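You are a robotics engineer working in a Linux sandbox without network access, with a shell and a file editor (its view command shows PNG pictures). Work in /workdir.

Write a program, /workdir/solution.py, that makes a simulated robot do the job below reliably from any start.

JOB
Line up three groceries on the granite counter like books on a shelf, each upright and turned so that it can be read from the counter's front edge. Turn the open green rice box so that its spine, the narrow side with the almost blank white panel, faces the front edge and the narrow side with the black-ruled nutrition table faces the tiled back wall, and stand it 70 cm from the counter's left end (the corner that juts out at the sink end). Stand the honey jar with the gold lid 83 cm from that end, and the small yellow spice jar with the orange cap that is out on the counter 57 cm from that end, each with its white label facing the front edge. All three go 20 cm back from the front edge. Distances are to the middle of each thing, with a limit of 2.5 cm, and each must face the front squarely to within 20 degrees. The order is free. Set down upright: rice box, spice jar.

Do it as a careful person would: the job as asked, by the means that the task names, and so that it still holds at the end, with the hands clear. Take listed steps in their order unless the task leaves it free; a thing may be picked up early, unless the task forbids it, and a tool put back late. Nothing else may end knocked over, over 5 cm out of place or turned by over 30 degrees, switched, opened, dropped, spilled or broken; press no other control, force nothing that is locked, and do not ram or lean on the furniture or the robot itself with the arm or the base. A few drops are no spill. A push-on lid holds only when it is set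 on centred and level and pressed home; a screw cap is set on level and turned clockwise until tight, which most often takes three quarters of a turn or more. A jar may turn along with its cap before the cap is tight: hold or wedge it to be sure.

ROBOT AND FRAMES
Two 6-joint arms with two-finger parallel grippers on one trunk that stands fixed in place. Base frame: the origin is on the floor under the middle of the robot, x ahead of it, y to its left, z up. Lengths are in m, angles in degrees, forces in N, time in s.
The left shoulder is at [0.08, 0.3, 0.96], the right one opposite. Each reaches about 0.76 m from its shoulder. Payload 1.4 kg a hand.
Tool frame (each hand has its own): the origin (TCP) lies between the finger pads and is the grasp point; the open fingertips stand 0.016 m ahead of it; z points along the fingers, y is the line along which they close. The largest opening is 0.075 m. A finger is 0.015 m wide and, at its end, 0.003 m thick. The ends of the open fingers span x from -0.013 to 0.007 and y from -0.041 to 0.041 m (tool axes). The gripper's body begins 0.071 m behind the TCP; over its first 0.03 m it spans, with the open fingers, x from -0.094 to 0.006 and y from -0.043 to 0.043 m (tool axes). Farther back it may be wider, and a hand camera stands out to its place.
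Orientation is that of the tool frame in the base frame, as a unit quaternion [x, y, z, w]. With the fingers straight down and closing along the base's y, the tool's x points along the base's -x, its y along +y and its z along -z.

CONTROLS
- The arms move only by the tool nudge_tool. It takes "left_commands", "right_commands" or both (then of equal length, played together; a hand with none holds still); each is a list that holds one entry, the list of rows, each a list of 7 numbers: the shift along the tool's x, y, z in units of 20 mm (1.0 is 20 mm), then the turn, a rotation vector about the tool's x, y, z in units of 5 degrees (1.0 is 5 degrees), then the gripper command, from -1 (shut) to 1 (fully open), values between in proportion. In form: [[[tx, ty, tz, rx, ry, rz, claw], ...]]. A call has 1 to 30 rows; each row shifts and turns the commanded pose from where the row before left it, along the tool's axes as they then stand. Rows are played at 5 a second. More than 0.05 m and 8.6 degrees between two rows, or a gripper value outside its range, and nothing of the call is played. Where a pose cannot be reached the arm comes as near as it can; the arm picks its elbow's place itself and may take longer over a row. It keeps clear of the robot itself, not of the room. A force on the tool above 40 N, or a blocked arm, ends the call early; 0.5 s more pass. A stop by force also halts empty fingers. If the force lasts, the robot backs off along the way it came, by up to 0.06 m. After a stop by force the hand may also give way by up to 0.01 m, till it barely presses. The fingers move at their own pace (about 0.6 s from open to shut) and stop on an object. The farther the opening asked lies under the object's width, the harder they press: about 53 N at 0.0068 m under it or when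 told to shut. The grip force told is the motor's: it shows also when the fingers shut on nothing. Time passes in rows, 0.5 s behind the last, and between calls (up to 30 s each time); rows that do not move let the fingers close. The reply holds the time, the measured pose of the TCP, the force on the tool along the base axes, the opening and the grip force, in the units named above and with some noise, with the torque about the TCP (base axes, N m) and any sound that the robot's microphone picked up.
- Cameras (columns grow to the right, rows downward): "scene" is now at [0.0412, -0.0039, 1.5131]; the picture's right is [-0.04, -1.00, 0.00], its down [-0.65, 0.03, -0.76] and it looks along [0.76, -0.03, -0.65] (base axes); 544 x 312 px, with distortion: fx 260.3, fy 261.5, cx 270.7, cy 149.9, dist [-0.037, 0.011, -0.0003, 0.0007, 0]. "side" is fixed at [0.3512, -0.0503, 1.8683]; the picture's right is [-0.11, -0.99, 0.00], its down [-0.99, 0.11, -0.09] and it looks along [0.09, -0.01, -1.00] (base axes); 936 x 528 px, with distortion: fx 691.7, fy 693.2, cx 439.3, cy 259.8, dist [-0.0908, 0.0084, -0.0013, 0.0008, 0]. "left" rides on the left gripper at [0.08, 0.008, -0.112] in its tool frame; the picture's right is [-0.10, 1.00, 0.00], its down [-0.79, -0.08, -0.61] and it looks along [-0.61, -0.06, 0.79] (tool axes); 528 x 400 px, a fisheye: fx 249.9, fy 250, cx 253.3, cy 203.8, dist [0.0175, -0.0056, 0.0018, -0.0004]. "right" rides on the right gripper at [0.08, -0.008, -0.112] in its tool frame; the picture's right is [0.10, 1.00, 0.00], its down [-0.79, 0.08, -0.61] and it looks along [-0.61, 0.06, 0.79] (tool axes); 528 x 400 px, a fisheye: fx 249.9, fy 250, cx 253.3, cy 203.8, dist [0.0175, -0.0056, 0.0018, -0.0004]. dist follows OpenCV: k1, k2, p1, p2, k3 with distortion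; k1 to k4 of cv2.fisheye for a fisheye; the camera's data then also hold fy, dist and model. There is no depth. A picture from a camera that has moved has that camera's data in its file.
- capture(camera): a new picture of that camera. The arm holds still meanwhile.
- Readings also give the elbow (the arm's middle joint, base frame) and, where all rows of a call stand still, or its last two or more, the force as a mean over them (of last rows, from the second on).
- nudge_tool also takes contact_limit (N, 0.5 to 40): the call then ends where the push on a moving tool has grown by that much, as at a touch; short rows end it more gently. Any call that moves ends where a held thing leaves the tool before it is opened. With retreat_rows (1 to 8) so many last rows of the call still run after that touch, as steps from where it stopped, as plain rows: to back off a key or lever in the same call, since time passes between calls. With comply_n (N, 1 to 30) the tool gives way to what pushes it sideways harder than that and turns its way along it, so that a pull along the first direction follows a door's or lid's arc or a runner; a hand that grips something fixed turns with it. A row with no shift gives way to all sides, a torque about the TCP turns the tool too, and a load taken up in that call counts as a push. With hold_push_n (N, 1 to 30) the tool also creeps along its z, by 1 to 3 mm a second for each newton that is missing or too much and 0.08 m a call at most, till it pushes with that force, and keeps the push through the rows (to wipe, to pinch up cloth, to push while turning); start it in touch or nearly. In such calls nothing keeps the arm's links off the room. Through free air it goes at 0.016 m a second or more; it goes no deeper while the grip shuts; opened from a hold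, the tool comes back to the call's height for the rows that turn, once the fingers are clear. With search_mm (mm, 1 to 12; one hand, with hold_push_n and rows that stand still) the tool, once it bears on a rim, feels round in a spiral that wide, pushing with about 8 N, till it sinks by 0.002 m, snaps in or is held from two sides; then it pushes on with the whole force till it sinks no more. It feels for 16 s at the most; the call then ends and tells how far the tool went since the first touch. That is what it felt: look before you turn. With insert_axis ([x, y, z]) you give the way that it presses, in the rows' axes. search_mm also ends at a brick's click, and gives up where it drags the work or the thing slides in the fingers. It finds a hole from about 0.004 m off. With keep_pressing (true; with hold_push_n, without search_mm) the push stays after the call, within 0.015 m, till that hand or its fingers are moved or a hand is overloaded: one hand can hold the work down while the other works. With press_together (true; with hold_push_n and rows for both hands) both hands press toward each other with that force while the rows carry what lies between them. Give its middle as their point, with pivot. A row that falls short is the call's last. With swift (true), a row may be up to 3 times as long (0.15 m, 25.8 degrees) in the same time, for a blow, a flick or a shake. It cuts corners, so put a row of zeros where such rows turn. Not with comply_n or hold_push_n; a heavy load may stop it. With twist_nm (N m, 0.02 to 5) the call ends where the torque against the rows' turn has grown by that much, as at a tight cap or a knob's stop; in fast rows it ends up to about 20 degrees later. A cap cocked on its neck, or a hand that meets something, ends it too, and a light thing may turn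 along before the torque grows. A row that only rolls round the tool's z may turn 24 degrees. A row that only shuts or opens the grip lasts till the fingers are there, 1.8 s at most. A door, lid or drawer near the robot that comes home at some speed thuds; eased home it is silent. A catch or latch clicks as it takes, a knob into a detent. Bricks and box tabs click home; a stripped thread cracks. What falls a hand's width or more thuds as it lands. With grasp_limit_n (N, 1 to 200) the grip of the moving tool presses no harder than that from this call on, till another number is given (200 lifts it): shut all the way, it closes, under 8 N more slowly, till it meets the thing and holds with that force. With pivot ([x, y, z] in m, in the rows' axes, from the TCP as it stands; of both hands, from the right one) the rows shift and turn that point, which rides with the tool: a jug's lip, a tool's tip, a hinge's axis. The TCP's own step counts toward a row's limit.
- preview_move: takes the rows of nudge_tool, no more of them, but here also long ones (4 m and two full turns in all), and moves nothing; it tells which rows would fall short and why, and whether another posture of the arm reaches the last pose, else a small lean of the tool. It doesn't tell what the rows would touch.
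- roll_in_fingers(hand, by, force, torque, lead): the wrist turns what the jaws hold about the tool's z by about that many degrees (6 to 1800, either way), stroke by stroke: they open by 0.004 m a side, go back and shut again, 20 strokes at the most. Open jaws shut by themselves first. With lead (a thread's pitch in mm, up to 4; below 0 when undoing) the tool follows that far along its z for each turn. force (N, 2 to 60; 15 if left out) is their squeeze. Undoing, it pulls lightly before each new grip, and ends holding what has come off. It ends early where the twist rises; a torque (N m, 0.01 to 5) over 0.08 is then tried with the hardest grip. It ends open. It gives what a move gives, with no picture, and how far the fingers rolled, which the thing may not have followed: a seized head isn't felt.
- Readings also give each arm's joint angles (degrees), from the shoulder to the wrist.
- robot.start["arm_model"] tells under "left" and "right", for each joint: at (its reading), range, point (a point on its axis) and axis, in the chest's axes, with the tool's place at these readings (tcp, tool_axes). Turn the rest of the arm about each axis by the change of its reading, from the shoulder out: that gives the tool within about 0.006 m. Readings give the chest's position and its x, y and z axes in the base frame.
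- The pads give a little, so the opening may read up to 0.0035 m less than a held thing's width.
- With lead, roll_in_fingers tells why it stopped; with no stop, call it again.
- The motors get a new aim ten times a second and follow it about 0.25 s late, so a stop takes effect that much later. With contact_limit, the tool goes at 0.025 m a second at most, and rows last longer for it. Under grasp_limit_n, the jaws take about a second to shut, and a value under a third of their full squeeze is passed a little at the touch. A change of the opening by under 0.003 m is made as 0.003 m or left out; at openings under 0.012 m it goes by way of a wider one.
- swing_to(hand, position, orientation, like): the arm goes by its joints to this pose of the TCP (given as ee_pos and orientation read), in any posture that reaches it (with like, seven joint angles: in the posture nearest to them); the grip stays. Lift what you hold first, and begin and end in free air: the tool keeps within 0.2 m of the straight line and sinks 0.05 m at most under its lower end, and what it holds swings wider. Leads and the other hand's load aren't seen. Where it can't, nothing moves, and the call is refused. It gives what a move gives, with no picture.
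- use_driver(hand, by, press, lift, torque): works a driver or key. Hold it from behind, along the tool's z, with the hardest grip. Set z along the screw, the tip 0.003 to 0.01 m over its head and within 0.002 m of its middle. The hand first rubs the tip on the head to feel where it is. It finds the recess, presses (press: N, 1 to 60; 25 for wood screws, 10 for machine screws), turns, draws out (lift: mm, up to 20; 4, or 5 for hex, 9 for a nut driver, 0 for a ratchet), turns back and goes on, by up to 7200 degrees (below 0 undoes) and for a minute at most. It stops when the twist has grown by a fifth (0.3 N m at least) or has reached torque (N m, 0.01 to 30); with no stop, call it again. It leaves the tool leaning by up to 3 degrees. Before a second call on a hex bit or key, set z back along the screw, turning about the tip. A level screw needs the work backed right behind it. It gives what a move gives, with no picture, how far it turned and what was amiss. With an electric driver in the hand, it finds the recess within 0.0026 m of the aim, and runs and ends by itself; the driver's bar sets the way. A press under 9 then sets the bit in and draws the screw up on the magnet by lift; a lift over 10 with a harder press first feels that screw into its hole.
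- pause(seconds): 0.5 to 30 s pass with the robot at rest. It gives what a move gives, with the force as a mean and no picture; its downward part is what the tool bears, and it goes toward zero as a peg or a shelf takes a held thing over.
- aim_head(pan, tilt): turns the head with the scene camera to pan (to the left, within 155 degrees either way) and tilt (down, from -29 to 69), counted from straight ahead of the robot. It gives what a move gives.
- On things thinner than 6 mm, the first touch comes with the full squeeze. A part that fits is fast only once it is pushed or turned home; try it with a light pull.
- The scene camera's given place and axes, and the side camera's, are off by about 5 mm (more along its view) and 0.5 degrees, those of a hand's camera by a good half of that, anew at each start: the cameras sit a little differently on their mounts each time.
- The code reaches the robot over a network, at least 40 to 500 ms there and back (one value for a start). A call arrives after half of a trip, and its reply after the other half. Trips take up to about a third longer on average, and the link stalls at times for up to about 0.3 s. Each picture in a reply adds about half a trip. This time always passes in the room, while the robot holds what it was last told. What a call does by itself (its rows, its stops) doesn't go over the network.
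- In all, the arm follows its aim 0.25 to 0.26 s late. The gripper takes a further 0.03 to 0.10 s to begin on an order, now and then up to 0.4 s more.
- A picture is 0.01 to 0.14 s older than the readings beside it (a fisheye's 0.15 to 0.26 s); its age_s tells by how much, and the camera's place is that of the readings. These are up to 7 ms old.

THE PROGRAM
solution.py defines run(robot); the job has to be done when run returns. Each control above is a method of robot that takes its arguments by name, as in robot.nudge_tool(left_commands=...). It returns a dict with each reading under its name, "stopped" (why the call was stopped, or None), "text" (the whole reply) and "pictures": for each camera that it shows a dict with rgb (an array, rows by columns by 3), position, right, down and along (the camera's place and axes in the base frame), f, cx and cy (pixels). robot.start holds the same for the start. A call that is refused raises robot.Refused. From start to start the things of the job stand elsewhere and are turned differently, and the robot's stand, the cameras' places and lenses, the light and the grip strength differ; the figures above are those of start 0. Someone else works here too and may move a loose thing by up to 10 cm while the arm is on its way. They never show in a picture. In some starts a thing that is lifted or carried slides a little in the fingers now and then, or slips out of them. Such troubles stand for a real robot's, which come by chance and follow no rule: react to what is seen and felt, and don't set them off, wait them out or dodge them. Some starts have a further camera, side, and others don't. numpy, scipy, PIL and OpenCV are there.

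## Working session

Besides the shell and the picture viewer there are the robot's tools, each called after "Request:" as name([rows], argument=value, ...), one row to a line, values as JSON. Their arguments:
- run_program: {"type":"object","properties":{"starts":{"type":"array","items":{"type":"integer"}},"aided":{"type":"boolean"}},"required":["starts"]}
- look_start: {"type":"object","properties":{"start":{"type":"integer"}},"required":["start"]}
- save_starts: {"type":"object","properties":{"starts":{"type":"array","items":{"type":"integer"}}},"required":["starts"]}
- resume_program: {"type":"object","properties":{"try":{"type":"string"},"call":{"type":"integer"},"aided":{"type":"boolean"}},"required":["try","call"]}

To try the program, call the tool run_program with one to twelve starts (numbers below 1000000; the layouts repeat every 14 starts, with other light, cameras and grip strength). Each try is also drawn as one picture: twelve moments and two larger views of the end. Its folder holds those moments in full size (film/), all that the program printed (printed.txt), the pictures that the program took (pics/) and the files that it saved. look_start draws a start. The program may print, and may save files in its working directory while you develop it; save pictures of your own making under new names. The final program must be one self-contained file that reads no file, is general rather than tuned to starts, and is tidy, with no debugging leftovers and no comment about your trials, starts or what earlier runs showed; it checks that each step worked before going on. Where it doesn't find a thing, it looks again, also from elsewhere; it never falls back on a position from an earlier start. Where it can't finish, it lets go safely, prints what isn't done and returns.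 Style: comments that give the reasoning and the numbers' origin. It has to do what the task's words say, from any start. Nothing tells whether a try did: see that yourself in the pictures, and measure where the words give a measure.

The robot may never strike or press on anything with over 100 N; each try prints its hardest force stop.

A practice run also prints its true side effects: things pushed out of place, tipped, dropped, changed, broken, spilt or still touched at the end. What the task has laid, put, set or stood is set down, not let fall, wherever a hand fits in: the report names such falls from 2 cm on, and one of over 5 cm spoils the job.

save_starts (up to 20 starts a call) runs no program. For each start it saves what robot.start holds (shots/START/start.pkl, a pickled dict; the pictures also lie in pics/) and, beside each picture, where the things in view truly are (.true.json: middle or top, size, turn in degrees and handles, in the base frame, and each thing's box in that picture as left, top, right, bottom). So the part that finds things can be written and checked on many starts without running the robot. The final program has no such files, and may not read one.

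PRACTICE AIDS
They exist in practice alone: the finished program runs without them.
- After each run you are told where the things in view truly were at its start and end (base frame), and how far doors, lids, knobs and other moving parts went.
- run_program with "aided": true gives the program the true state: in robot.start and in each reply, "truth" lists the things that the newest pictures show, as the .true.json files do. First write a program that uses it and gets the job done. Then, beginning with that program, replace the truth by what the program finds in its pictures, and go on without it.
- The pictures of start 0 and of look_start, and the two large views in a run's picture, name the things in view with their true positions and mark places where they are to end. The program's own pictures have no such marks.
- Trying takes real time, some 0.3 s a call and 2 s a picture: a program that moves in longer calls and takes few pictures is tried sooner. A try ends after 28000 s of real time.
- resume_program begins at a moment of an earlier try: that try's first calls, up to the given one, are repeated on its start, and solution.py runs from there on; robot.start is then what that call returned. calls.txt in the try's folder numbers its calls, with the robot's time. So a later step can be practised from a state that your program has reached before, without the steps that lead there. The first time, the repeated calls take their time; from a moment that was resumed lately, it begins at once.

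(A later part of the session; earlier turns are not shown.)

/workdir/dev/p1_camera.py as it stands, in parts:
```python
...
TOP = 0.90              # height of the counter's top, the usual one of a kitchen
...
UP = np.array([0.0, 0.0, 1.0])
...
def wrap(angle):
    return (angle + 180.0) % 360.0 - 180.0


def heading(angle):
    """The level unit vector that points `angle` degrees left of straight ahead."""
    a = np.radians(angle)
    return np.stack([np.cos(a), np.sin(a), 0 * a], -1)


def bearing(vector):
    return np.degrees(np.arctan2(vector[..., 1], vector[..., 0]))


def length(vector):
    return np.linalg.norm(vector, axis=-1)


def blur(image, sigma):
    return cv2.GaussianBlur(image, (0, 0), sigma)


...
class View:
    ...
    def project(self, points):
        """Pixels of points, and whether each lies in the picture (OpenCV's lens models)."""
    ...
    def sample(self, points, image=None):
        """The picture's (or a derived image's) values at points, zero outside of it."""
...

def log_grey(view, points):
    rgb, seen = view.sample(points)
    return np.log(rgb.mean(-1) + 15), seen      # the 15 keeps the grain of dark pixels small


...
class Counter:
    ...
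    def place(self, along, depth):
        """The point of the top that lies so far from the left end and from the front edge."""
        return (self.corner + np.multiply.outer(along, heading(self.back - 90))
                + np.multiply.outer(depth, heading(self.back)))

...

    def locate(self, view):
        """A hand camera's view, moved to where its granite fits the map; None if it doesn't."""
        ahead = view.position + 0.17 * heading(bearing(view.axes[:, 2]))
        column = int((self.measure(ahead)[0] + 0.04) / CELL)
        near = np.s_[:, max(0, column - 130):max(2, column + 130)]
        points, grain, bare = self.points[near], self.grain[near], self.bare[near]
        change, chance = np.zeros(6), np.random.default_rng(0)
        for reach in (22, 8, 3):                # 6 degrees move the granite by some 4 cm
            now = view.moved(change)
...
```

```bash
cd /workdir; python3 - <<'EOF'
s=open('dev/p1_camera.py').read()
s=s.replace('''    def locate(self, view):''','''    def balance(self, view):
        """Adds the view's colours relative to the granite's, which is free of light and cast."""
        points = self.points[self.bare][::7]
        rgb, seen = view.sample(points, blur(view.rgb, 3))
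        distance = np.where(seen, length(points - view.position), np.inf)
        near = seen & (distance < distance.min() + 0.25)
        granite = np.median(rgb[near], 0) if near.sum() > 30 else view.rgb.mean((0, 1))
        view.colour = (view.rgb / granite).astype(np.float32)
        view.classes = colour_classes(view.colour)
        return view

    def locate(self, view):''')
s=s.replace('''def log_grey(view, points):''','''def ramp(value, low, high):
    return np.clip((value - low) / (high - low), 0, 1)


def hues(colour):
    """Log ratios red/green and green/blue, which shade does not change."""
    r, g, b = np.moveaxis(np.log(colour + 0.03), -1, 0)
    return r - g, g - b


def colour_classes(colour):
    """How much each pixel looks like a part of the groceries (0 to 1).

    Relative to the granite the hues are: orange cap (0.6, 0.9), turmeric (0.3, 0.9), gold
    (0.2, 0.7), honey (0.6, 0.2), green card (-0.6, 0.4), and the wooden board behind them
    (0.1, 0.2). Each ramp crosses a half about where a blurred edge does.
    """
    red, yellow = hues(colour)
    return {"cap": ramp(red, 0.15, 0.45) * ramp(yellow, 0.1, 0.4) * ramp(red - 0.38 * yellow, 0.0, 0.12),
            "spice": ramp(yellow, 0.15, 0.6) * ramp(red, 0.08, 0.24),
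            "gold": ramp(yellow, 0.15, 0.5) * ramp(yellow - 1.6 * red, -0.02, 0.15) * ramp(red, -0.25, -0.1),
            "honey": ramp(red, 0.12, 0.45) * ramp(red - 0.8 * yellow, 0.0, 0.15),
            "green": ramp(red, -0.06, -0.36) * ramp(yellow, -0.05, 0.1)}


def log_grey(view, points):''')
open('dev/p1_camera.py','w').write(s)
EOF
cat > dev/p2_things.py <<'EOF'
from p1_camera import *  #DEV


# ---------------------------------------------------------------- the three groceries

def lattice(*axes):
    """All combinations of the axes' values, one to a row."""
    return np.stack(np.meshgrid(*axes, indexing="ij"), -1).reshape(-1, len(axes))


class Thing:
    """A grocery: where its foot stands, and the bearing of the side that is to be read."""

    def __init__(self, name, along):
        self.name, self.along = name, along
        self.foot, self.facing = None, None

    def climb(self, view, pose, steps):
        """The best pose (x, y, facing) near a first guess, on ever finer grids."""
        for shift, turn in steps:
            offsets = np.arange(-4, 5) * shift
            poses = pose + lattice(offsets, offsets, np.arange(-3, 4) * turn if turn else [0.0])
            scores = self.score(view, poses)
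            pose = poses[np.argmax(scores)]
        return pose, scores.max()


class Jar(Thing):
    """Sizes in m over the foot; `label` is its half angle, `lid` and `fill` name colour classes."""

    def __init__(self, name, along, radius, lid_radius, height, label, lid, fill):
        super().__init__(name, along)
        self.radius, self.lid_radius, self.height, self.label = radius, lid_radius, height, label
        self.lid, self.fill = lid, fill
        across, beside = np.linspace(-0.95, 0.95, 12), np.array([0.001, 0.0025, 0.004])

        def band(r, low, high, share=1.0):
            s, z = lattice(across * share, np.linspace(low, high, 5)).T
            return np.c_[r * s, r * np.sqrt(1 - s * s), z]

        def flanks(r, low, high):
            u, z = lattice(np.r_[r + beside, -r - beside], np.linspace(low, high, 4)).T
            return np.c_[u, 0 * u, z]

        def ring(radii, first, last):
            r, angle = lattice(radii, np.linspace(first, last, 9)).T
            return r[:, None] * heading(angle) + height * UP

        # Marks: a colour class, where it must or must not be (across the view, toward
        # the camera, up), and a weight. Lids begin at 85 mm and labels end at 57 mm.
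        self.marks = [(lid, band(lid_radius, 0.086, height - 0.001), 0.4),
                      (lid, ring(lid_radius * np.array([0.4, 0.7, 0.95]), 0, 320), 0.15),
                      (lid, flanks(lid_radius, 0.087, height - 0.002), -0.3),
                      (lid, ring(lid_radius + 2 * beside, 200, 340), -0.15),
                      (lid, band(lid_radius, 0.079, 0.084, 0.7), -0.15),
                      (fill, band(radius, 0.058, 0.066), 0.45),
                      (fill, flanks(radius, 0.058, 0.066), -0.2),
                      (fill, band(radius, 0.049, 0.056), -0.1)]

    def score(self, view, poses):
        foot = np.c_[poses[:, :2], np.full(len(poses), TOP)]
        toward = heading(bearing(view.position - foot))
        frames = np.stack([np.cross(UP, toward), toward, 0 * toward + UP], 1)
        return sum(weight * view.sample(foot[:, None] + points @ frames, view.classes[name])[0].mean(1)
                   for name, points, weight in self.marks)

    def search(self, view, places):
        """The best fit (pose, score) among places on the counter."""
        hint = (view.sample(places + 0.095 * UP, blur(view.classes[self.lid], 2))[0]
                + view.sample(places + 0.055 * UP, blur(view.classes[self.fill], 2))[0])
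        poses = places[np.argsort(-hint)[:600]] * [1, 1, 0]
        return self.climb(view, poses[np.argmax(self.score(view, poses))], [(0.002, 0), (0.0005, 0)])


class Box(Thing):
    """The rice box; its spine is the side to be read. Its own x points out of the spine."""

    half, body, height = np.array([0.0555, 0.022]), 0.148, 0.171    # the flaps stand up and lean in

    def __init__(self, name, along):
        super().__init__(name, along)
        self.marks = []                 # an outward normal, points on or by that face, a weight
        for angle in (0, 90, 180, 270):
            wide = angle % 180 == 90
            out, half = self.half[::-1] if wide else self.half
            frame = np.array([heading(angle), heading(angle + 90), UP])
            row = np.linspace(-1, 1, 14 if wide else 8) * (half - 0.0015)

            def add(offsets, across, heights, weight):
                self.marks.append((frame[0], lattice(out + np.array(offsets), across, heights) @ frame,
                                   weight * half))

            add([0], row, [0.139, 0.146], 1.0)                              # green all round the top
            add([-0.002], row * 0.9, [0.155, 0.162, 0.168], 1.0)
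            add([-0.003], row * 0.8, [0.173, 0.177, 0.181], -1.0)           # the mouth is brown
            add([0], row, [0.002, 0.006], 1.0)                              # and round the foot
            add([0.002, 0.006], row, [0.0], -1.0)
            if wide:
                add([0], np.r_[row[:2], row[-2:]], np.linspace(0.015, 0.13, 8), 1.0)
            else:
                add([0], row * 0.7, np.linspace(0.03, 0.125, 6), -1.0)      # the white panels

    def score(self, view, poses):
        foot = np.c_[poses[:, :2], np.full(len(poses), TOP)]
        frames = np.stack([heading(poses[:, 2]), heading(poses[:, 2] + 90), 0 * foot + UP], 1)
        green, total = view.classes["green"], 0.0
        for normal, points, weight in self.marks:
            points = foot[:, None] + points @ frames
            squarely = (heading(bearing(view.position - points.mean(1))) * (normal @ frames)).sum(-1)
            values, seen = view.sample(points, green)
            total = total + weight * np.maximum(squarely, 0) * ((values - 0.3) * seen).mean(1)
        # Nothing green may lie beside the two upright edges that bound the outline.
        corners = foot[:, None] + lattice([-1, 1], [-1, 1], [0]) * [*self.half, 0] @ frames
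        angles = wrap(bearing(corners - view.position) - bearing(foot - view.position)[:, None])
        for sign in (1, -1):
            edge = corners[np.arange(len(poses)), np.argmax(sign * angles, 1)]
            aside, up = lattice([0.001, 0.003, 0.006, 0.012], np.linspace(0.01, 0.145, 8)).T
            points = (edge[:, None] + up[:, None] * UP
                      + aside[:, None] * heading(bearing(edge - view.position) + 90 * sign)[:, None])
            total = total - 0.03 * view.sample(points, green)[0].mean(1)
        return total / 0.2

    def search(self, view, places):
        soft = blur(view.classes["green"], 2)
        hint = sum(view.sample(places + z * UP, soft)[0] for z in (0.02, 0.06, 0.1, 0.14, 0.16))
        best = places[np.argsort(-hint)[:1200:3]]
        poses = np.concatenate([best * [1, 1, 0] + [0, 0, angle] for angle in range(0, 180, 15)])
        starts = poses[np.argsort(-self.score(view, poses))[[0, 3, 12]]]
        pose, _ = max((self.climb(view, pose, [(0.003, 4)]) for pose in starts), key=lambda fit: fit[1])
        return self.climb(view, pose, [(0.0015, 2), (0.0005, 0.7)])


def groceries():
    return [Box("rice box", 0.70),
            Jar("honey jar", 0.83, 0.035, 0.0295, 0.099, 96, "gold", "honey"),
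            Jar("spice jar", 0.57, 0.0215, 0.0195, 0.103, 127, "cap", "spice")]
EOF
cat > dev/t_find.py <<'EOF'
import pickle,sys,glob,time
sys.path.insert(0,'dev')
from p2_things import *
import collections
np.set_printoptions(precision=1,suppress=True,linewidth=200)
TN={'rice box':'long grain rice box'}
S=collections.defaultdict(list)
for f in sorted(glob.glob('dev/loc*.pkl')):
    C,D,_=pickle.load(open(f,'rb'))
    allp=C.place(*lattice(np.arange(0,1.5,.005),np.arange(0.01,.45,.005)).T)
    for k,d in enumerate(D):
        if d['cam']=='scene' and k not in(0,4,5): continue
        v=C.balance(d['view'])
        for th in groceries():
            t=d['truth'][TN.get(th.name,th.name)]; c=np.array(t['centre']); c[2]=TOP
            if d['cam']!='scene' and d['tag']!=t['name']: continue
            pl=allp if d['cam']=='scene' else c+[.013,.02,0]+lattice(np.arange(-.12,.12,.003),np.arange(-.12,.12,.003),[0])
            t0=time.time(); p,sc=th.search(v,pl); t0=time.time()-t0
            e=np.r_[p[:2]-c[:2],0]; h=bearing(c-v.position); ey=wrap(2*(p[2]-t['yaw']))/2 if th.name=='rice box' else 0
            far=pl[length(pl-c)>.07]; _,sc2=th.search(v,far[length(far-c)>.1])
            r=[e@heading(h)*1000,e@heading(h+90)*1000,ey,sc,sc2,t0]
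            S[th.name,d['cam']=='scene'].append(r)
            if length(e)>.006 or abs(ey)>4: print(f,k,d['cam'],th.name,np.round(r,2))
np.set_printoptions(precision=2)
for k,v in sorted(S.items()):
    v=np.array(v); print(k,len(v),'med',np.median(v,0),'sd',v.std(0),'\n      min',v.min(0),'max',v.max(0))
EOF
python3 dev/t_find.py
```

```text
dev/loc1.pkl 9 left rice box [13.5 -2.  -2.   0.5  0.3  0.7]
dev/loc1.pkl 10 left rice box [64.  -0.1 13.7  0.2  0.2  0.7]
dev/loc14.pkl 0 scene rice box [ 6.6 -0.8  3.4  0.7  0.2  0.6]
dev/loc14.pkl 9 left rice box [14.9 -1.4 -2.3  0.6  0.3  0.6]
dev/loc14.pkl 10 left rice box [-9.6  3.1  6.3  0.2  0.1  0.6]
dev/loc14.pkl 13 right rice box [12.8 -0.4  1.7  0.4  0.2  0.6]
dev/loc18.pkl 9 left rice box [13.5 -2.4 -2.3  0.6  0.3  0.6]
dev/loc18.pkl 13 right rice box [10.9  2.   2.   0.4  0.2  0.6]
dev/loc2.pkl 4 scene rice box [6.2 0.9 2.  0.7 0.2 0.6]
dev/loc2.pkl 10 left rice box [17.1 -0.4 -2.7  0.5  0.3  0.6]
dev/loc2.pkl 11 left rice box [-12.    0.9   0.6   0.2   0.1   0.6]
dev/loc2.pkl 16 right rice box [10.5 -0.6  2.   0.4  0.2  0.6]
dev/loc20.pkl 9 left rice box [11.7 -0.8 -2.   0.6  0.3  0.6]
dev/loc20.pkl 10 left rice box [-2.1  5.   7.7  0.2  0.2  0.6]
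dev/loc20.pkl 13 right rice box [13.6  0.9  2.   0.4  0.2  0.5]
dev/loc22.pkl 9 left rice box [11.3  0.3 -1.3  0.6  0.3  0.5]
dev/loc22.pkl 10 left rice box [-11.3  -9.3  -9.3   0.1   0.1   0.5]
dev/loc22.pkl 13 right rice box [14.7  2.2  2.   0.4  0.2  0.6]
dev/loc24.pkl 0 scene rice box [ 7.4 -0.4  3.3  0.6  0.2  0.5]
dev/loc24.pkl 4 scene rice box [ 6.5 -0.6  3.   0.7  0.2  0.5]
dev/loc24.pkl 5 scene rice box [ 6.5 -0.3  2.   0.7  0.2  0.5]
dev/loc24.pkl 8 left rice box [16.  -1.3 -2.   0.6  0.3  0.6]
dev/loc24.pkl 11 right rice box [12.3 -0.8  2.   0.4  0.3  0.5]
dev/loc25.pkl 9 left rice box [10.2 -0.7 -2.7  0.6  0.3  0.6]
dev/loc25.pkl 10 left rice box [  6.  -10.  -11.3   0.1   0.1   0.5]
dev/loc25.pkl 12 right rice box [11.8  2.4  1.3  0.4  0.2  0.5]
dev/loc27.pkl 0 scene rice box [5.7 2.  3.  0.7 0.2 0.5]
dev/loc27.pkl 4 scene rice box [5.7 2.2 4.  0.7 0.2 0.5]
dev/loc27.pkl 5 scene rice box [5.6 2.2 3.4 0.7 0.2 0.5]
dev/loc27.pkl 9 left rice box [13.4  0.8 -1.7  0.6  0.3  0.6]
dev/loc27.pkl 10 left rice box [ 54.   -5.4 -15.7   0.2   0.2   0.5]
dev/loc27.pkl 14 right rice box [13.9  0.3  1.3  0.4  0.3  0.6]
dev/loc3.pkl 0 scene rice box [ 6.  -0.6  1.3  0.7  0.1  0.5]
dev/loc3.pkl 10 left rice box [15.4 -0.8 -2.   0.5  0.3  0.5]
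dev/loc3.pkl 11 left rice box [ 88.9   7.8 -45.1   0.2   0.2   0.6]
dev/loc3.pkl 16 right rice box [ 8.1 -1.3  2.   0.4  0.2  0.5]
('honey jar', False) 24 med [1.25 0.33 0.   0.75 0.04 0.02] sd [1.06 1.75 0.   0.07 0.03 0.  ] 
      min [-0.57 -3.05  0.    0.55  0.01  0.02] max [2.72 2.67 0.   0.83 0.1  0.03]
('honey jar', True) 30 med [ 1.8  -0.25  0.    0.67  0.26  0.02] sd [0.85 1.33 0.   0.07 0.03 0.  ] 
      min [ 0.76 -2.62  0.    0.5   0.16  0.02] max [3.89 2.05 0.   0.78 0.29 0.03]
('rice box', False) 30 med [12.05 -0.42 -0.05  0.41  0.21  0.56] sd [20.48  3.47  9.63  0.16  0.05  0.05] 
      min [-12.01  -9.97 -45.1    0.15   0.1    0.53] max [88.89  7.82 13.7   0.59  0.28  0.7 ]
('rice box', True) 30 med [ 5.06 -0.35  2.5   0.69  0.16  0.53] sd [1.18 0.99 0.67 0.02 0.01 0.04] 
      min [ 3.14 -1.2   1.3   0.64  0.15  0.49] max [7.39 2.24 4.   0.72 0.18 0.64]
('spice jar', False) 31 med [ 2.59 -0.56  0.    0.77  0.24  0.02] sd [1.36 1.42 0.   0.05 0.03 0.  ] 
      min [ 0.13 -2.97  0.    0.67  0.16  0.02] max [5.69 2.03 0.   0.84 0.28 0.03]
('spice jar', True) 30 med [ 2.78 -0.24  0.    0.64  0.28  0.02] sd [1.44 1.08 0.   0.02 0.05 0.  ] 
      min [-1.2  -1.65  0.    0.59  0.21  0.02] max [4.57 2.17 0.   0.68 0.43 0.03]
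```

```bash
cd /workdir; cat > dev/ov.py <<'EOF'
from p2_things import *
def boxcrop(v,foot,facing,H=420,extra=None):
    fr=np.array([heading(facing),heading(facing+90),UP]); hx,hy=Box.half
    ring=lambda a,b,z:np.array([[a,b,z],[a,-b,z],[-a,-b,z],[-a,b,z],[a,b,z]])
    segs=[ring(hx,hy,0),ring(hx,hy,.148),ring(hx-.003,hy-.003,.171)]+[np.array([[a,b,0],[a,b,.148]]) for a in(hx,-hx) for b in(hy,-hy)]
    L=[v.project(foot+np.concatenate([np.linspace(a,b,12) for a,b in zip(s[:-1],s[1:])])@fr)[0] for s in segs]
    A=np.concatenate(L); c=(A.min(0)+A.max(0))/2; k=H/((A.max(0)-A.min(0))[1]*1.2); sg=-1 if v.fisheye else 1
    W=int(H*.7); M=np.array([[sg*k,0,W/2-sg*k*c[0]],[0,sg*k,H/2-sg*k*c[1]]])
    im=np.clip(cv2.warpAffine(v.rgb,M,(W,H),flags=cv2.INTER_CUBIC)*1.3,0,255).astype(np.uint8)
    for l in L:
        for p in l@M[:,:2].T+M[:,2]: cv2.circle(im,tuple(np.round(p).astype(int)),1,(255,0,255),-1)
    return im
EOF
cat > dev/t.py <<'EOF'
import pickle,sys
sys.path.insert(0,'dev')
from ov import *
out=[]
for s,k in((2,0),(2,10),(14,9),(14,10),(14,13),(3,0),(27,9),(27,10),(22,10),(27,14)):
    C,D,_=pickle.load(open(f'dev/loc{s}.pkl','rb')); d=D[k]; c=np.array(d['truth']['long grain rice box']['centre']); c[2]=TOP
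    out.append(boxcrop(d['view'],c,90))
cv2.imwrite('pics/a.png',np.vstack([np.hstack(out[:5]),np.hstack(out[5:])])[...,::-1])
EOF
python3 dev/t.py
```

```text
(no output)
```

View /workdir/pics/a.png

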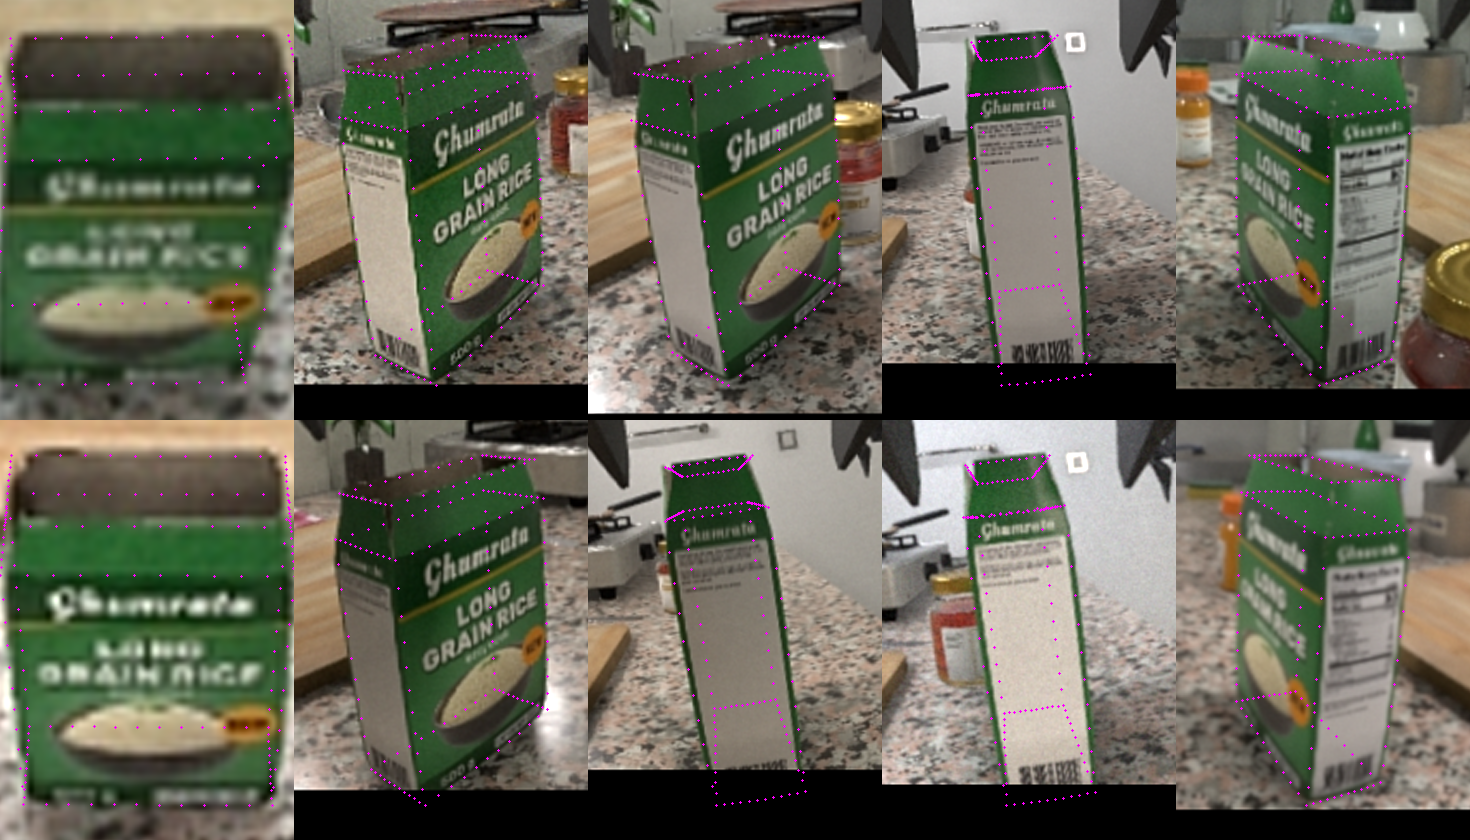

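```bash
cd /workdir; python3 - <<'EOF'
s=open('dev/p2_things.py').read()
a=s.index('class Box(Thing):'); b=s.index('def groceries():')
s=s[:a]+'''class Box(Thing):
    """The rice box. Its own x points out of the spine, the side that is to be read."""

    half, body, height = np.array([0.0555, 0.022]), 0.148, 0.171    # the flaps stand up and lean in

    def __init__(self, name, along):
        super().__init__(name, along)
        self.faces = []     # outward normal, pairs of a green and a not green point, green points
        for angle in (0, 90, 180, 270):
            wide = angle % 180 == 90
            out, half = self.half[::-1] if wide else self.half
            frame = np.array([heading(angle), heading(angle + 90), UP])
            row = np.linspace(-0.85, 0.85, 12 if wide else 5) * half
            edges = [(lattice([out - 0.003], row, [self.height]), [0, 0, -1], [0, 0, 1]),
                     (lattice([out], row, [0.0]), [0, 0, 1], [1, 0, 0])]
            if not wide:                # the white panel leaves a green border of 3 mm
                edges.append((lattice([out], row * 0.8, [0.136]), [0, 0, 1], [0, 0, -1]))
                for side in (1, -1):
                    edges.append((lattice([out], [side * 0.019], np.linspace(0.02, 0.13, 6)),
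                                  [0, 0.6 * side, 0], [0, -0.6 * side, 0]))
            pairs = [[np.concatenate([edge[0] + gap * np.array(edge[i]) for edge in edges for gap in self.gaps])
                      @ frame for i in (1, 2)]]
            green = lattice([out], row, [0.003, 0.14, 0.146, 0.155, 0.165]) @ frame
            self.faces.append((frame[0], *pairs[0], green))

    gaps = (0.0015, 0.003, 0.005)

    def score(self, view, poses):
        """Contrast of green across the edges that this pose would show, and green on the faces."""
        foot = np.c_[poses[:, :2], np.full(len(poses), TOP)]
        frames = np.stack([heading(poses[:, 2]), heading(poses[:, 2] + 90), 0 * foot + UP], 1)
        image = view.classes["green"]

        def contrast(inner, outer):
            (a, seen_a), (b, seen_b) = view.sample(inner, image), view.sample(outer, image)
            return ((a - b) * (seen_a & seen_b)).sum(1)

        total, count = 0.0, 0.0
        for normal, inner, outer, green in self.faces:
            inner, outer, green = (foot[:, None] + points @ frames for points in (inner, outer, green))
            squarely = (heading(bearing(view.position - green.mean(1))) * (normal @ frames)).sum(-1)
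            shown = ramp(squarely, 0.05, 0.35)
            total += shown * (contrast(inner, outer) + 0.3 * view.sample(green, image)[0].sum(1))
            count += shown * (inner.shape[1] + 0.3 * green.shape[1])
        # The two upright edges that bound the outline.
        corners = foot[:, None] + lattice([-1, 1], [-1, 1], [0]) * [*self.half, 0] @ frames
        angles = wrap(bearing(corners - view.position) - bearing(foot - view.position)[:, None])
        gap, up = lattice(self.gaps, np.linspace(0.01, 0.145, 12)).T
        for side in (1, -1):
            edge = corners[np.arange(len(poses)), np.argmax(side * angles, 1)]
            aside = 0.7 * gap[:, None] * heading(bearing(edge - view.position) + 90 * side)[:, None]
            edge = edge[:, None] + up[:, None] * UP
            total, count = total + contrast(edge - aside, edge + aside), count + len(gap)
        return total / (0.5 * count + 100)

    def search(self, view, places):
        """The best fit (pose, score) among places on the counter; which end is which stays open."""
        soft = blur(view.classes["green"], 2)
        hint = sum(view.sample(places + z * UP, soft)[0] for z in (0.02, 0.06, 0.1, 0.14, 0.16))
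        best = places[np.argsort(-hint)[:1200:2]]
        poses = np.concatenate([best * [1, 1, 0] + [0, 0, angle] for angle in range(0, 180, 10)])
        starts = poses[np.argsort(-self.score(view, poses))[[0, 1, 3, 8]]]
        pose, _ = max((self.climb(view, pose, [(0.002, 3)]) for pose in starts), key=lambda fit: fit[1])
        return self.climb(view, pose, [(0.001, 1.5), (0.0005, 0.7)])

    def ruling(self, view, foot, facing):
        """How strongly the middle of a narrow side's panel is ruled: near 0 if it is blank."""
        z, across = np.meshgrid(np.arange(0.06, 0.115, 0.0005), np.linspace(-0.012, 0.012, 15), indexing="ij")
        points = foot + self.half[0] * heading(facing) + across[..., None] * heading(facing + 90) + z[..., None] * UP
        colour, seen = view.sample(points, view.colour)
        rows = np.log(colour.mean((1, 2)) + 0.03)
        rows -= np.polyval(np.polyfit(z[:, 0], rows, 2), z[:, 0])
        return rows.std() if seen.all() else None


'''+s[b:]
s=s.replace('''

class Box(Thing):''','''
    def label_misfit(self, view, foot):
        """For each whole degree of facing, how badly the label would explain the view."""
        toward = bearing(view.position - foot)
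        aside = np.arange(-66.0, 67.0, 2.0)
        z, angle = np.meshgrid(np.arange(0.011, 0.0545, 0.001), toward + aside, indexing="ij")
        colour, seen = view.sample(foot + self.radius * heading(angle) + z[..., None] * UP, view.colour)
        red, yellow = hues(colour)
        light = np.log(colour[..., 1] + 0.03)
        white = np.percentile(light, 80, axis=0)
        # Paper is grey and about as bright as the granite; the fillings are coloured or dark.
        tint = np.percentile(red + 0.6 * yellow, 40, axis=0)
        paper = ramp(tint, 0.35, 0.12) * ramp(white, -0.9, -0.55)
        ink = np.clip(red + yellow - np.percentile(red + yellow, 30, axis=0), -0.1, 0.3)
        dark = np.clip(white - light - 0.5 * np.maximum(ink, 0), 0, 0.4)
        weight = np.cos(np.radians(aside)) * seen.all(0)
        on_label = wrap(toward + aside - np.arange(360.0)[:, None])
        misfit = (np.abs(paper - ramp(np.abs(on_label), self.label + 3, self.label - 3)) * weight).sum(1)
        # With no end of the label in view the print decides: coloured lettering and a frame
        # on the middle panel, black small print and a bar code on the wings.
        for image, blocks in ((ink, self.lettering), (dark, self.small_print)):
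            drawn = np.zeros((360,) + z.shape, np.float32)
            for left, right, low, high, strength in blocks:
                drawn += strength * ((ramp(on_label, left - 2, left + 2) * ramp(on_label, right + 2, right - 2))[:, None]
                                     * ((z > low) & (z < high)))
            misfit += 25 * (((image - drawn) ** 2 - image ** 2).mean(1) * weight * paper).sum(1)
        return misfit / max(weight.sum(), 1.0)


class Box(Thing):''')
s=s.replace('''height, label, lid, fill):
        super().__init__(name, along)''','''height, label, lid, fill, lettering, small_print):
        super().__init__(name, along)
        self.lettering, self.small_print = lettering, small_print''')
s=s.replace('''96, "gold", "honey"),''','''96, "gold", "honey",
                lettering=[(-36, 36, 0.035, 0.044, 0.2), (-25, 27, 0.046, 0.052, 0.1), (-6, 6, 0.019, 0.027, 0.25),
                           (-55, -52, 0.0, 0.06, 0.1), (53, 56, 0.0, 0.06, 0.1)],
                small_print=[(-89, -63, 0.038, 0.052, 0.2), (63, 90, 0.033, 0.052, 0.15), (66, 91, 0.015, 0.024, 0.35),
                             (-12, 12, 0.030, 0.033, 0.2)]),''')
s=s.replace('''127, "cap", "spice")]''','''127, "cap", "spice",
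                lettering=[(-44, 46, 0.036, 0.043, 0.2), (-35, 38, 0.046, 0.053, 0.15),
                           (-54, -50, 0.0, 0.06, 0.1), (51, 55, 0.0, 0.06, 0.1)],
                small_print=[(-119, -65, 0.041, 0.053, 0.2), (65, 119, 0.036, 0.053, 0.15), (73, 112, 0.015, 0.025, 0.35),
                             (-12, 16, 0.030, 0.033, 0.1)])]''')
open('dev/p2_things.py','w').write(s)
s=open('dev/t_find.py').read()
s=s.replace("            far=pl","""            if th.name!='rice box':
                m=th.label_misfit(v,np.r_[p[:2],TOP]); f0=np.argmin(m); ey=wrap(f0-(t['yaw']-90)); amb=(m-m.min())[np.abs(wrap(np.arange(360)-f0))>15].min()
                if d['cam']!='scene' and (abs(ey)>4 or amb<.05): print('   yaw',f,k,th.name,'rel',round(wrap(t['yaw']-90-h-180)),'err',ey,'amb',amb.round(3),m.min().round(2))
            elif d['cam']!='scene':
                S['ruling',d['cam']=='left'].append([th.ruling(v,np.r_[p[:2],TOP],p[2]%180+(0 if d['cam']=='left' else 180)) or np.nan])
            far=pl""").replace("or abs(ey)>4: print","or (abs(ey)>4 and th.name=='rice box'): print")
open('dev/t_find.py','w').write(s)
EOF
python3 dev/t_find.py
```

```text
   yaw dev/loc1.pkl 7 spice jar rel 101 err -7.0 amb 0.159 -0.05
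   yaw dev/loc1.pkl 8 spice jar rel 101 err -6.0 amb 0.162 -0.04
dev/loc1.pkl 9 left rice box [11.7 -1.9 -0.8  0.5  0.2  1.2]
dev/loc1.pkl 10 left rice box [-5.6  2.3  3.8  0.5  0.4  1.3]
   yaw dev/loc1.pkl 12 honey jar rel -125 err -6.0 amb 0.133 0.04
dev/loc14.pkl 5 scene rice box [ 4.  -2.6 -6.   0.5  0.1  1.1]
   yaw dev/loc14.pkl 7 spice jar rel 97 err -8.0 amb 0.161 -0.08
   yaw dev/loc14.pkl 8 spice jar rel 47 err -2.0 amb 0.028 -0.1
dev/loc14.pkl 9 left rice box [11.7 -0.5 -1.5  0.5  0.3  1.2]
dev/loc14.pkl 10 left rice box [ -5.2  -8.2 -10.7   0.5   0.3   1.2]
   yaw dev/loc14.pkl 12 honey jar rel -124 err -5.0 amb 0.136 0.01
dev/loc14.pkl 13 right rice box [12.1 -0.2  0.8  0.5  0.2  1.2]
   yaw dev/loc18.pkl 6 spice jar rel 18 err -3.0 amb 0.038 -0.18
dev/loc18.pkl 9 left rice box [11.  -2.1 -1.5  0.6  0.2  1.2]
dev/loc18.pkl 10 left rice box [-5.1  1.9  4.5  0.5  0.4  1.2]
dev/loc2.pkl 0 scene rice box [ 5.9 -0.4 -4.8  0.5  0.2  1.1]
dev/loc2.pkl 4 scene rice box [ 4.1 -1.2 -6.8  0.5  0.1  1.1]
dev/loc2.pkl 5 scene rice box [ 6.8 -1.4 -8.3  0.5  0.1  1.1]
   yaw dev/loc2.pkl 7 spice jar rel 34 err -2.0 amb 0.036 -0.16
   yaw dev/loc2.pkl 8 spice jar rel 33 err -2.0 amb 0.032 -0.17
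dev/loc2.pkl 10 left rice box [12.7  0.6 -2.2  0.5  0.2  1.1]
dev/loc2.pkl 11 left rice box [-6.5  1.9  1.5  0.5  0.4  1.1]
dev/loc20.pkl 0 scene rice box [ 4.1 -0.9 -7.   0.4  0.2  1. ]
dev/loc20.pkl 10 left rice box [-7.5  0.3  1.3  0.5  0.4  1.1]
dev/loc20.pkl 13 right rice box [12.5  0.8  0.7  0.5  0.2  1.2]
dev/loc22.pkl 0 scene rice box [ 1.  -0.1 -6.   0.5  0.2  1. ]
dev/loc22.pkl 4 scene rice box [-0.2 -1.4 -8.5  0.5  0.2  1.1]
dev/loc22.pkl 5 scene rice box [  1.6  -1.9 -10.    0.5   0.2   1.1]
dev/loc22.pkl 9 left rice box [10.6  0.3 -1.5  0.6  0.2  1.2]
dev/loc22.pkl 10 left rice box [-8.8 -7.7 -7.7  0.4  0.2  1.2]
dev/loc24.pkl 0 scene rice box [ 6.3 -0.2  2.5  0.4  0.2  1. ]
dev/loc24.pkl 8 left rice box [11.7 -0.7 -0.8  0.5  0.2  1.1]
dev/loc24.pkl 9 left rice box [ -3.4  -9.7 -12.3   0.5   0.3   1.1]
dev/loc24.pkl 11 right rice box [10.1 -0.9  0.7  0.5  0.2  1.1]
   yaw dev/loc25.pkl 6 spice jar rel 15 err -4.0 amb 0.039 -0.16
   yaw dev/loc25.pkl 8 spice jar rel -94 err 6.0 amb 0.207 -0.22
dev/loc25.pkl 9 left rice box [ 26.4 -16.4  14.7   0.5   0.2   1.2]
dev/loc25.pkl 10 left rice box [ -7.  -10.   -9.    0.4   0.4   1.2]
dev/loc27.pkl 9 left rice box [10.2  1.1 -1.5  0.5  0.2  1.2]
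dev/loc27.pkl 10 left rice box [-5.   7.   7.5  0.5  0.4  1.2]
   yaw dev/loc27.pkl 13 honey jar rel -165 err -45.0 amb 0.055 0.0
dev/loc27.pkl 14 right rice box [13.2  0.5  0.7  0.5  0.2  1.2]
   yaw dev/loc3.pkl 7 spice jar rel 57 err -6.0 amb 0.045 -0.15
   yaw dev/loc3.pkl 8 spice jar rel 58 err -7.0 amb 0.044 -0.12
dev/loc3.pkl 10 left rice box [12.5 -0.4 -1.5  0.5  0.2  1.2]
dev/loc3.pkl 11 left rice box [ 85.6  -6.7 -20.    0.4   0.4   1.2]
   yaw dev/loc3.pkl 12 honey jar rel -162 err 8.0 amb 0.03 0.01
   yaw dev/loc3.pkl 13 honey jar rel 144 err 4.0 amb 0.04 0.04
   yaw dev/loc3.pkl 14 honey jar rel 143 err 4.0 amb 0.03 0.05
('honey jar', False) 24 med [1.25 0.33 0.   0.75 0.04 0.02] sd [1.06 1.75 9.58 0.07 0.03 0.  ] 
      min [ -0.57  -3.05 -45.     0.55   0.01   0.02] max [2.72 2.67 8.   0.83 0.1  0.03]
('honey jar', True) 30 med [ 1.8  -0.25 -2.    0.67  0.26  0.02] sd [ 0.85  1.33 10.21  0.07  0.03  0.  ] 
      min [  0.76  -2.62 -22.     0.5    0.16   0.02] max [ 3.89  2.05 41.    0.78  0.29  0.03]
('rice box', False) 30 med [ 4.16 -0.22 -0.7   0.49  0.23  1.19] sd [17.16  4.61  6.04  0.04  0.07  0.05] 
      min [ -8.8  -16.4  -20.     0.4    0.18   1.09] max [85.61  6.99 14.7   0.55  0.4   1.33]
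('rice box', True) 30 med [ 4.02 -0.51  0.35  0.49  0.15  1.09] sd [1.53 1.09 3.88 0.08 0.01 0.05] 
      min [ -0.17  -2.6  -10.     0.37   0.14   1.01] max [6.8  2.02 2.5  0.6  0.19 1.21]
('ruling', False) 10 med [0.15] sd [0.02] 
      min [0.12] max [0.18]
('ruling', True) 20 med [0.01] sd [0.03] 
      min [0.] max [0.13]
('spice jar', False) 31 med [ 2.59 -0.56 -2.    0.77  0.24  0.02] sd [1.36 1.42 3.23 0.05 0.03 0.  ] 
      min [ 0.13 -2.97 -8.    0.67  0.16  0.02] max [5.69 2.03 6.   0.84 0.28 0.02]
('spice jar', True) 30 med [ 2.78 -0.24  0.    0.64  0.28  0.02] sd [ 1.44  1.08 23.22  0.02  0.05  0.  ] 
      min [ -1.2   -1.65 -77.     0.59   0.21   0.02] max [ 4.57  2.17 70.    0.68  0.43  0.03]
```

```bash
cd /workdir; cat > dev/t.py <<'EOF'
import pickle,sys,glob,collections
sys.path.insert(0,'dev')
from p2_things import *
np.set_printoptions(precision=1,suppress=True,linewidth=200)
S=collections.defaultdict(list); off=np.arange(-8,8.1,1)/1000
for f in sorted(glob.glob('dev/loc*.pkl')):
    C,D,_=pickle.load(open(f,'rb'))
    for k,d in enumerate(D):
        if not(k==0 or d['tag'].startswith('long')): continue
        v=C.balance(d['view']); c=np.array(d['truth']['long grain rice box']['centre']); c[2]=TOP
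        az=bearing(c-v.position); kind='scene' if k==0 else 'end' if az<-75 else 'Lobl' if az<0 else 'Robl'
        def prof(n,P,dirn):
            x,seen=v.sample(c+P[None]+off[:,None,None]*np.array(dirn,float),v.classes['green'])
            if seen.all(): S[kind,n].append(x.mean(1))
        Z=np.linspace(.04,.13,12); U=np.linspace(-.04,.04,9); V=np.linspace(-.012,.012,5)
        if kind!='end':
            prof('front top z=.171',lattice([-.019],U,[.171]),UP); prof('front foot z=0',lattice([-.022],U,[0]),UP)
            prof('front left y=+.0555',lattice([-.022],[.0555],Z),[0,1,0]); prof('front right y=-.0555',lattice([-.022],[-.0555],Z),[0,-1,0])
        if kind!='scene':
            y=.0555 if kind!='Robl' else -.0555
            prof('side top .171',lattice(V,[y*.946],[.171]),UP); prof('panel top .136',lattice(V,[y],[.136]),UP); prof('side foot',lattice(V,[y],[0]),UP)
            prof('side back x=+.022',lattice([.022],[y],Z),[1,0,0]); prof('side front x=-.022',lattice([-.022],[y],Z),[-1,0,0])
print(' '*32,' '.join(f'{int(o*1000):2d}' for o in off))
for k,v in sorted(S.items()): print(f'{k[0]:6s}{k[1]:22s}{len(v):3d} ',' '.join(f'{int(x*9.99):2d}' for x in np.mean(v,0)))
EOF
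python3 dev/t.py
```

```text
                                 -8 -7 -6 -5 -4 -3 -2 -1  0  1  2  3  4  5  6  7  8
Lobl  front foot z=0          6   0  0  0  0  0  0  1  2  3  3  4  4  3  3  3  3  4
Lobl  front left y=+.0555    10   9  9  9  9  9  9  9  9  9  7  5  2  1  0  0  0  0
Lobl  front right y=-.0555   10   6  6  6  6  6  6  5  4  3  2  1  1  0  0  0  0  0
Lobl  front top z=.171       10   9  9  9  9  9  9  9  9  9  7  3  0  0  0  0  0  0
Lobl  panel top .136         10   0  0  0  0  0  0  1  4  6  6  4  3  2  3  6  8  9
Lobl  side back x=+.022      10   0  0  0  0  0  0  0  0  0  0  0  0  0  0  0  0  0
Lobl  side foot               4   0  0  0  0  0  0  0  0  0  0  0  0  0  0  0  0  0
Lobl  side front x=-.022     10   0  0  0  1  2  3  5  7  9  9  9  9  9  9  9  9  9
Lobl  side top .171          10   9  9  9  9  9  9  9  9  8  5  1  0  0  0  0  0  0
Robl  front foot z=0          7   0  0  0  0  0  0  1  1  1  1  1  1  1  2  2  3  3
Robl  front left y=+.0555    10   5  5  5  5  5  4  4  3  2  2  1  1  0  0  0  0  0
Robl  front right y=-.0555    8   7  8  8  8  8  9  9  9  9  9  7  6  4  2  1  0  0
Robl  front top z=.171       10   8  7  7  7  7  7  6  6  5  3  1  0  0  0  0  0  0
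Robl  panel top .136         10   0  0  0  0  0  1  5  7  7  6  4  3  4  6  8  9  9
Robl  side back x=+.022      10   0  0  0  0  0  0  0  0  0  0  0  0  0  0  0  0  0
Robl  side foot               1   0  0  0  0  0  0  0  0  0  0  1  2  1  0  0  0  0
Robl  side front x=-.022      8   0  0  0  0  0  2  5  8  9  9  8  7  7  6  6  6  6
Robl  side top .171          10   9  9  9  9  9  9  9  9  6  3  1  0  0  0  0  0  0
end   panel top .136         10   0  0  0  0  0  0  0  3  8  9  7  3  2  2  5  7  8
end   side back x=+.022      10   0  0  0  0  1  3  4  6  5  2  0  0  0  0  0  0  0
end   side front x=-.022     10   0  0  0  0  0  1  4  5  5  4  2  0  0  0  0  0  0
end   side top .171          10   9  9  9  9  9  9  9  9  8  4  1  0  0  0  0  0  0
scene front foot z=0         10   0  0  0  0  1  1  2  2  3  3  3  3  4  4  5  5  6
scene front left y=+.0555    10   9  9  9  9  9  9  8  6  4  3  1  0  0  0  0  0  0
scene front right y=-.0555   10   7  7  7  7  7  6  5  4  3  2  1  0  0  0  0  0  0
scene front top z=.171       10   9  9  9  9  9  9  9  9  9  8  6  5  4  2  1  1  0
```

```bash
cd /workdir; python3 - <<'EOF'
s=open('dev/p1_camera.py').read()
s=s.replace('''    red, yellow = hues(colour)
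    return {''','''    red, yellow = hues(colour)
    green = ramp(red, -0.06, -0.36) * ramp(yellow, -0.05, 0.1)
    return {''').replace('''"green": ramp(red, -0.06, -0.36) * ramp(yellow, -0.05, 0.1)}''','''"green": green,
            # Shade and sheen hide the card's hue at its foot and rims, but it stays dark in red.
            "card": 0.4 * green + 0.6 * ramp(colour[..., 0], 1.0, 0.3)}''')
open('dev/p1_camera.py','w').write(s)
s=open('dev/p2_things.py').read()
s=s.replace('image = view.classes["green"]','image = view.classes["card"]').replace('0.3 * view.sample(green, image)[0]','0.3 * view.sample(green, view.classes["green"])[0]')
s=s.replace("shown = ramp(squarely, 0.05, 0.35)","shown = ramp(squarely, 0.15, 0.7)").replace("0.148, 0.171 ","0.148, 0.172 ")
s=s.replace("return total / (0.5 * count + 100)","return total / (0.8 * count + 40)")
open('dev/p2_things.py','w').write(s)
s=open('dev/t_find.py').read()
s=s.replace("for th in groceries():","for th in groceries()[:int(sys.argv[1])]:")
open('dev/t_find.py','w').write(s)
EOF
python3 dev/t_find.py 1
```

```text
dev/loc1.pkl 10 left rice box [ -5.6 -10.2 -10.    0.5   0.4   1.3]
dev/loc1.pkl 14 right rice box [-6.7 -0.1 -0.8  0.3  0.2  1.3]
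dev/loc14.pkl 0 scene rice box [ 7.3 -2.2 -3.3  0.4  0.2  1.2]
dev/loc14.pkl 4 scene rice box [-0.1 -3.  -5.3  0.5  0.1  1.1]
dev/loc14.pkl 5 scene rice box [ 1.9 -2.5 -5.8  0.4  0.2  1.1]
dev/loc14.pkl 10 left rice box [ -4.7  -8.2 -10.7   0.6   0.2   1.2]
dev/loc14.pkl 13 right rice box [-6.2 -1.1 -0.8  0.4  0.2  1.2]
dev/loc18.pkl 0 scene rice box [ 6.5 -3.5 -8.3  0.4  0.2  1.1]
dev/loc18.pkl 4 scene rice box [  8.3  -3.9 -10.    0.4   0.2   1.1]
dev/loc18.pkl 5 scene rice box [  9.7  -4.3 -11.5   0.4   0.2   1.1]
dev/loc18.pkl 10 left rice box [-5.1  1.9  4.5  0.5  0.4  1.1]
dev/loc18.pkl 13 right rice box [ 21.4  21.4 -19.2   0.4   0.2   1.2]
dev/loc2.pkl 0 scene rice box [ 6.4 -0.3 -4.6  0.4  0.1  1.1]
dev/loc2.pkl 4 scene rice box [ 3.6 -1.3 -6.8  0.4  0.2  1.1]
dev/loc2.pkl 5 scene rice box [ 7.3 -1.2 -7.8  0.4  0.1  1.1]
dev/loc2.pkl 11 left rice box [-9.6  6.4  6.7  0.5  0.4  1.2]
dev/loc20.pkl 0 scene rice box [ 4.6 -0.8 -7.5  0.4  0.1  1. ]
dev/loc20.pkl 4 scene rice box [ 5.4 -1.5 -9.3  0.4  0.1  1.1]
dev/loc20.pkl 5 scene rice box [  6.7  -2.  -10.3   0.4   0.2   1.1]
dev/loc20.pkl 10 left rice box [-7.5  0.3  1.3  0.5  0.4  1.2]
dev/loc20.pkl 13 right rice box [ 25.3  12.  -29.    0.3   0.2   1.2]
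dev/loc22.pkl 0 scene rice box [-0.9 -0.5 -6.   0.5  0.2  1.1]
dev/loc22.pkl 4 scene rice box [-0.7 -1.5 -8.5  0.4  0.2  1.1]
dev/loc22.pkl 5 scene rice box [  1.6  -1.9 -10.    0.4   0.2   1.2]
dev/loc22.pkl 9 left rice box [11.  -0.1 -2.2  0.4  0.2  1.2]
dev/loc22.pkl 10 left rice box [ -7.8  -9.7 -10.    0.5   0.2   1.2]
dev/loc24.pkl 0 scene rice box [  7.2  -3.1 -12.3   0.3   0.1   1. ]
dev/loc24.pkl 5 scene rice box [ 2.7 -0.2 -6.2  0.3  0.1  1.1]
dev/loc24.pkl 9 left rice box [ -3.4  -9.7 -12.3   0.5   0.4   1.2]
dev/loc25.pkl 4 scene rice box [-2.5  0.2 -6.2  0.3  0.1  1.1]
dev/loc25.pkl 9 left rice box [ 9.8 -1.7 -2.2  0.4  0.2  1.3]
dev/loc25.pkl 10 left rice box [14.5  3.6 10.   0.4  0.4  1.2]
dev/loc25.pkl 12 right rice box [-7.4  1.1 -1.5  0.3  0.2  1.2]
dev/loc27.pkl 4 scene rice box [5.7 2.7 6.  0.5 0.2 1.1]
dev/loc27.pkl 10 left rice box [15.5  6.5 10.   0.5  0.4  1.3]
dev/loc3.pkl 11 left rice box [26.9  5.4 10.   0.5  0.4  1.3]
('rice box', False) 30 med [-2.78 -0.07 -0.7   0.4   0.24  1.22] sd [10.02  6.07  8.06  0.07  0.07  0.06] 
      min [ -9.55 -10.22 -29.     0.31   0.2    1.13] max [26.92 21.39 10.    0.56  0.4   1.35]
('rice box', True) 30 med [ 4.06 -1.38 -5.55  0.43  0.16  1.12] sd [3.18 1.63 4.99 0.07 0.02 0.06] 
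      min [ -2.51  -4.33 -12.3    0.3    0.13   1.03] max [9.67 2.67 6.   0.51 0.2  1.26]
('ruling', False) 10 med [0.14] sd [0.04] 
      min [0.04] max [0.18]
('ruling', True) 20 med [0.] sd [0.01] 
      min [0.] max [0.02]
```

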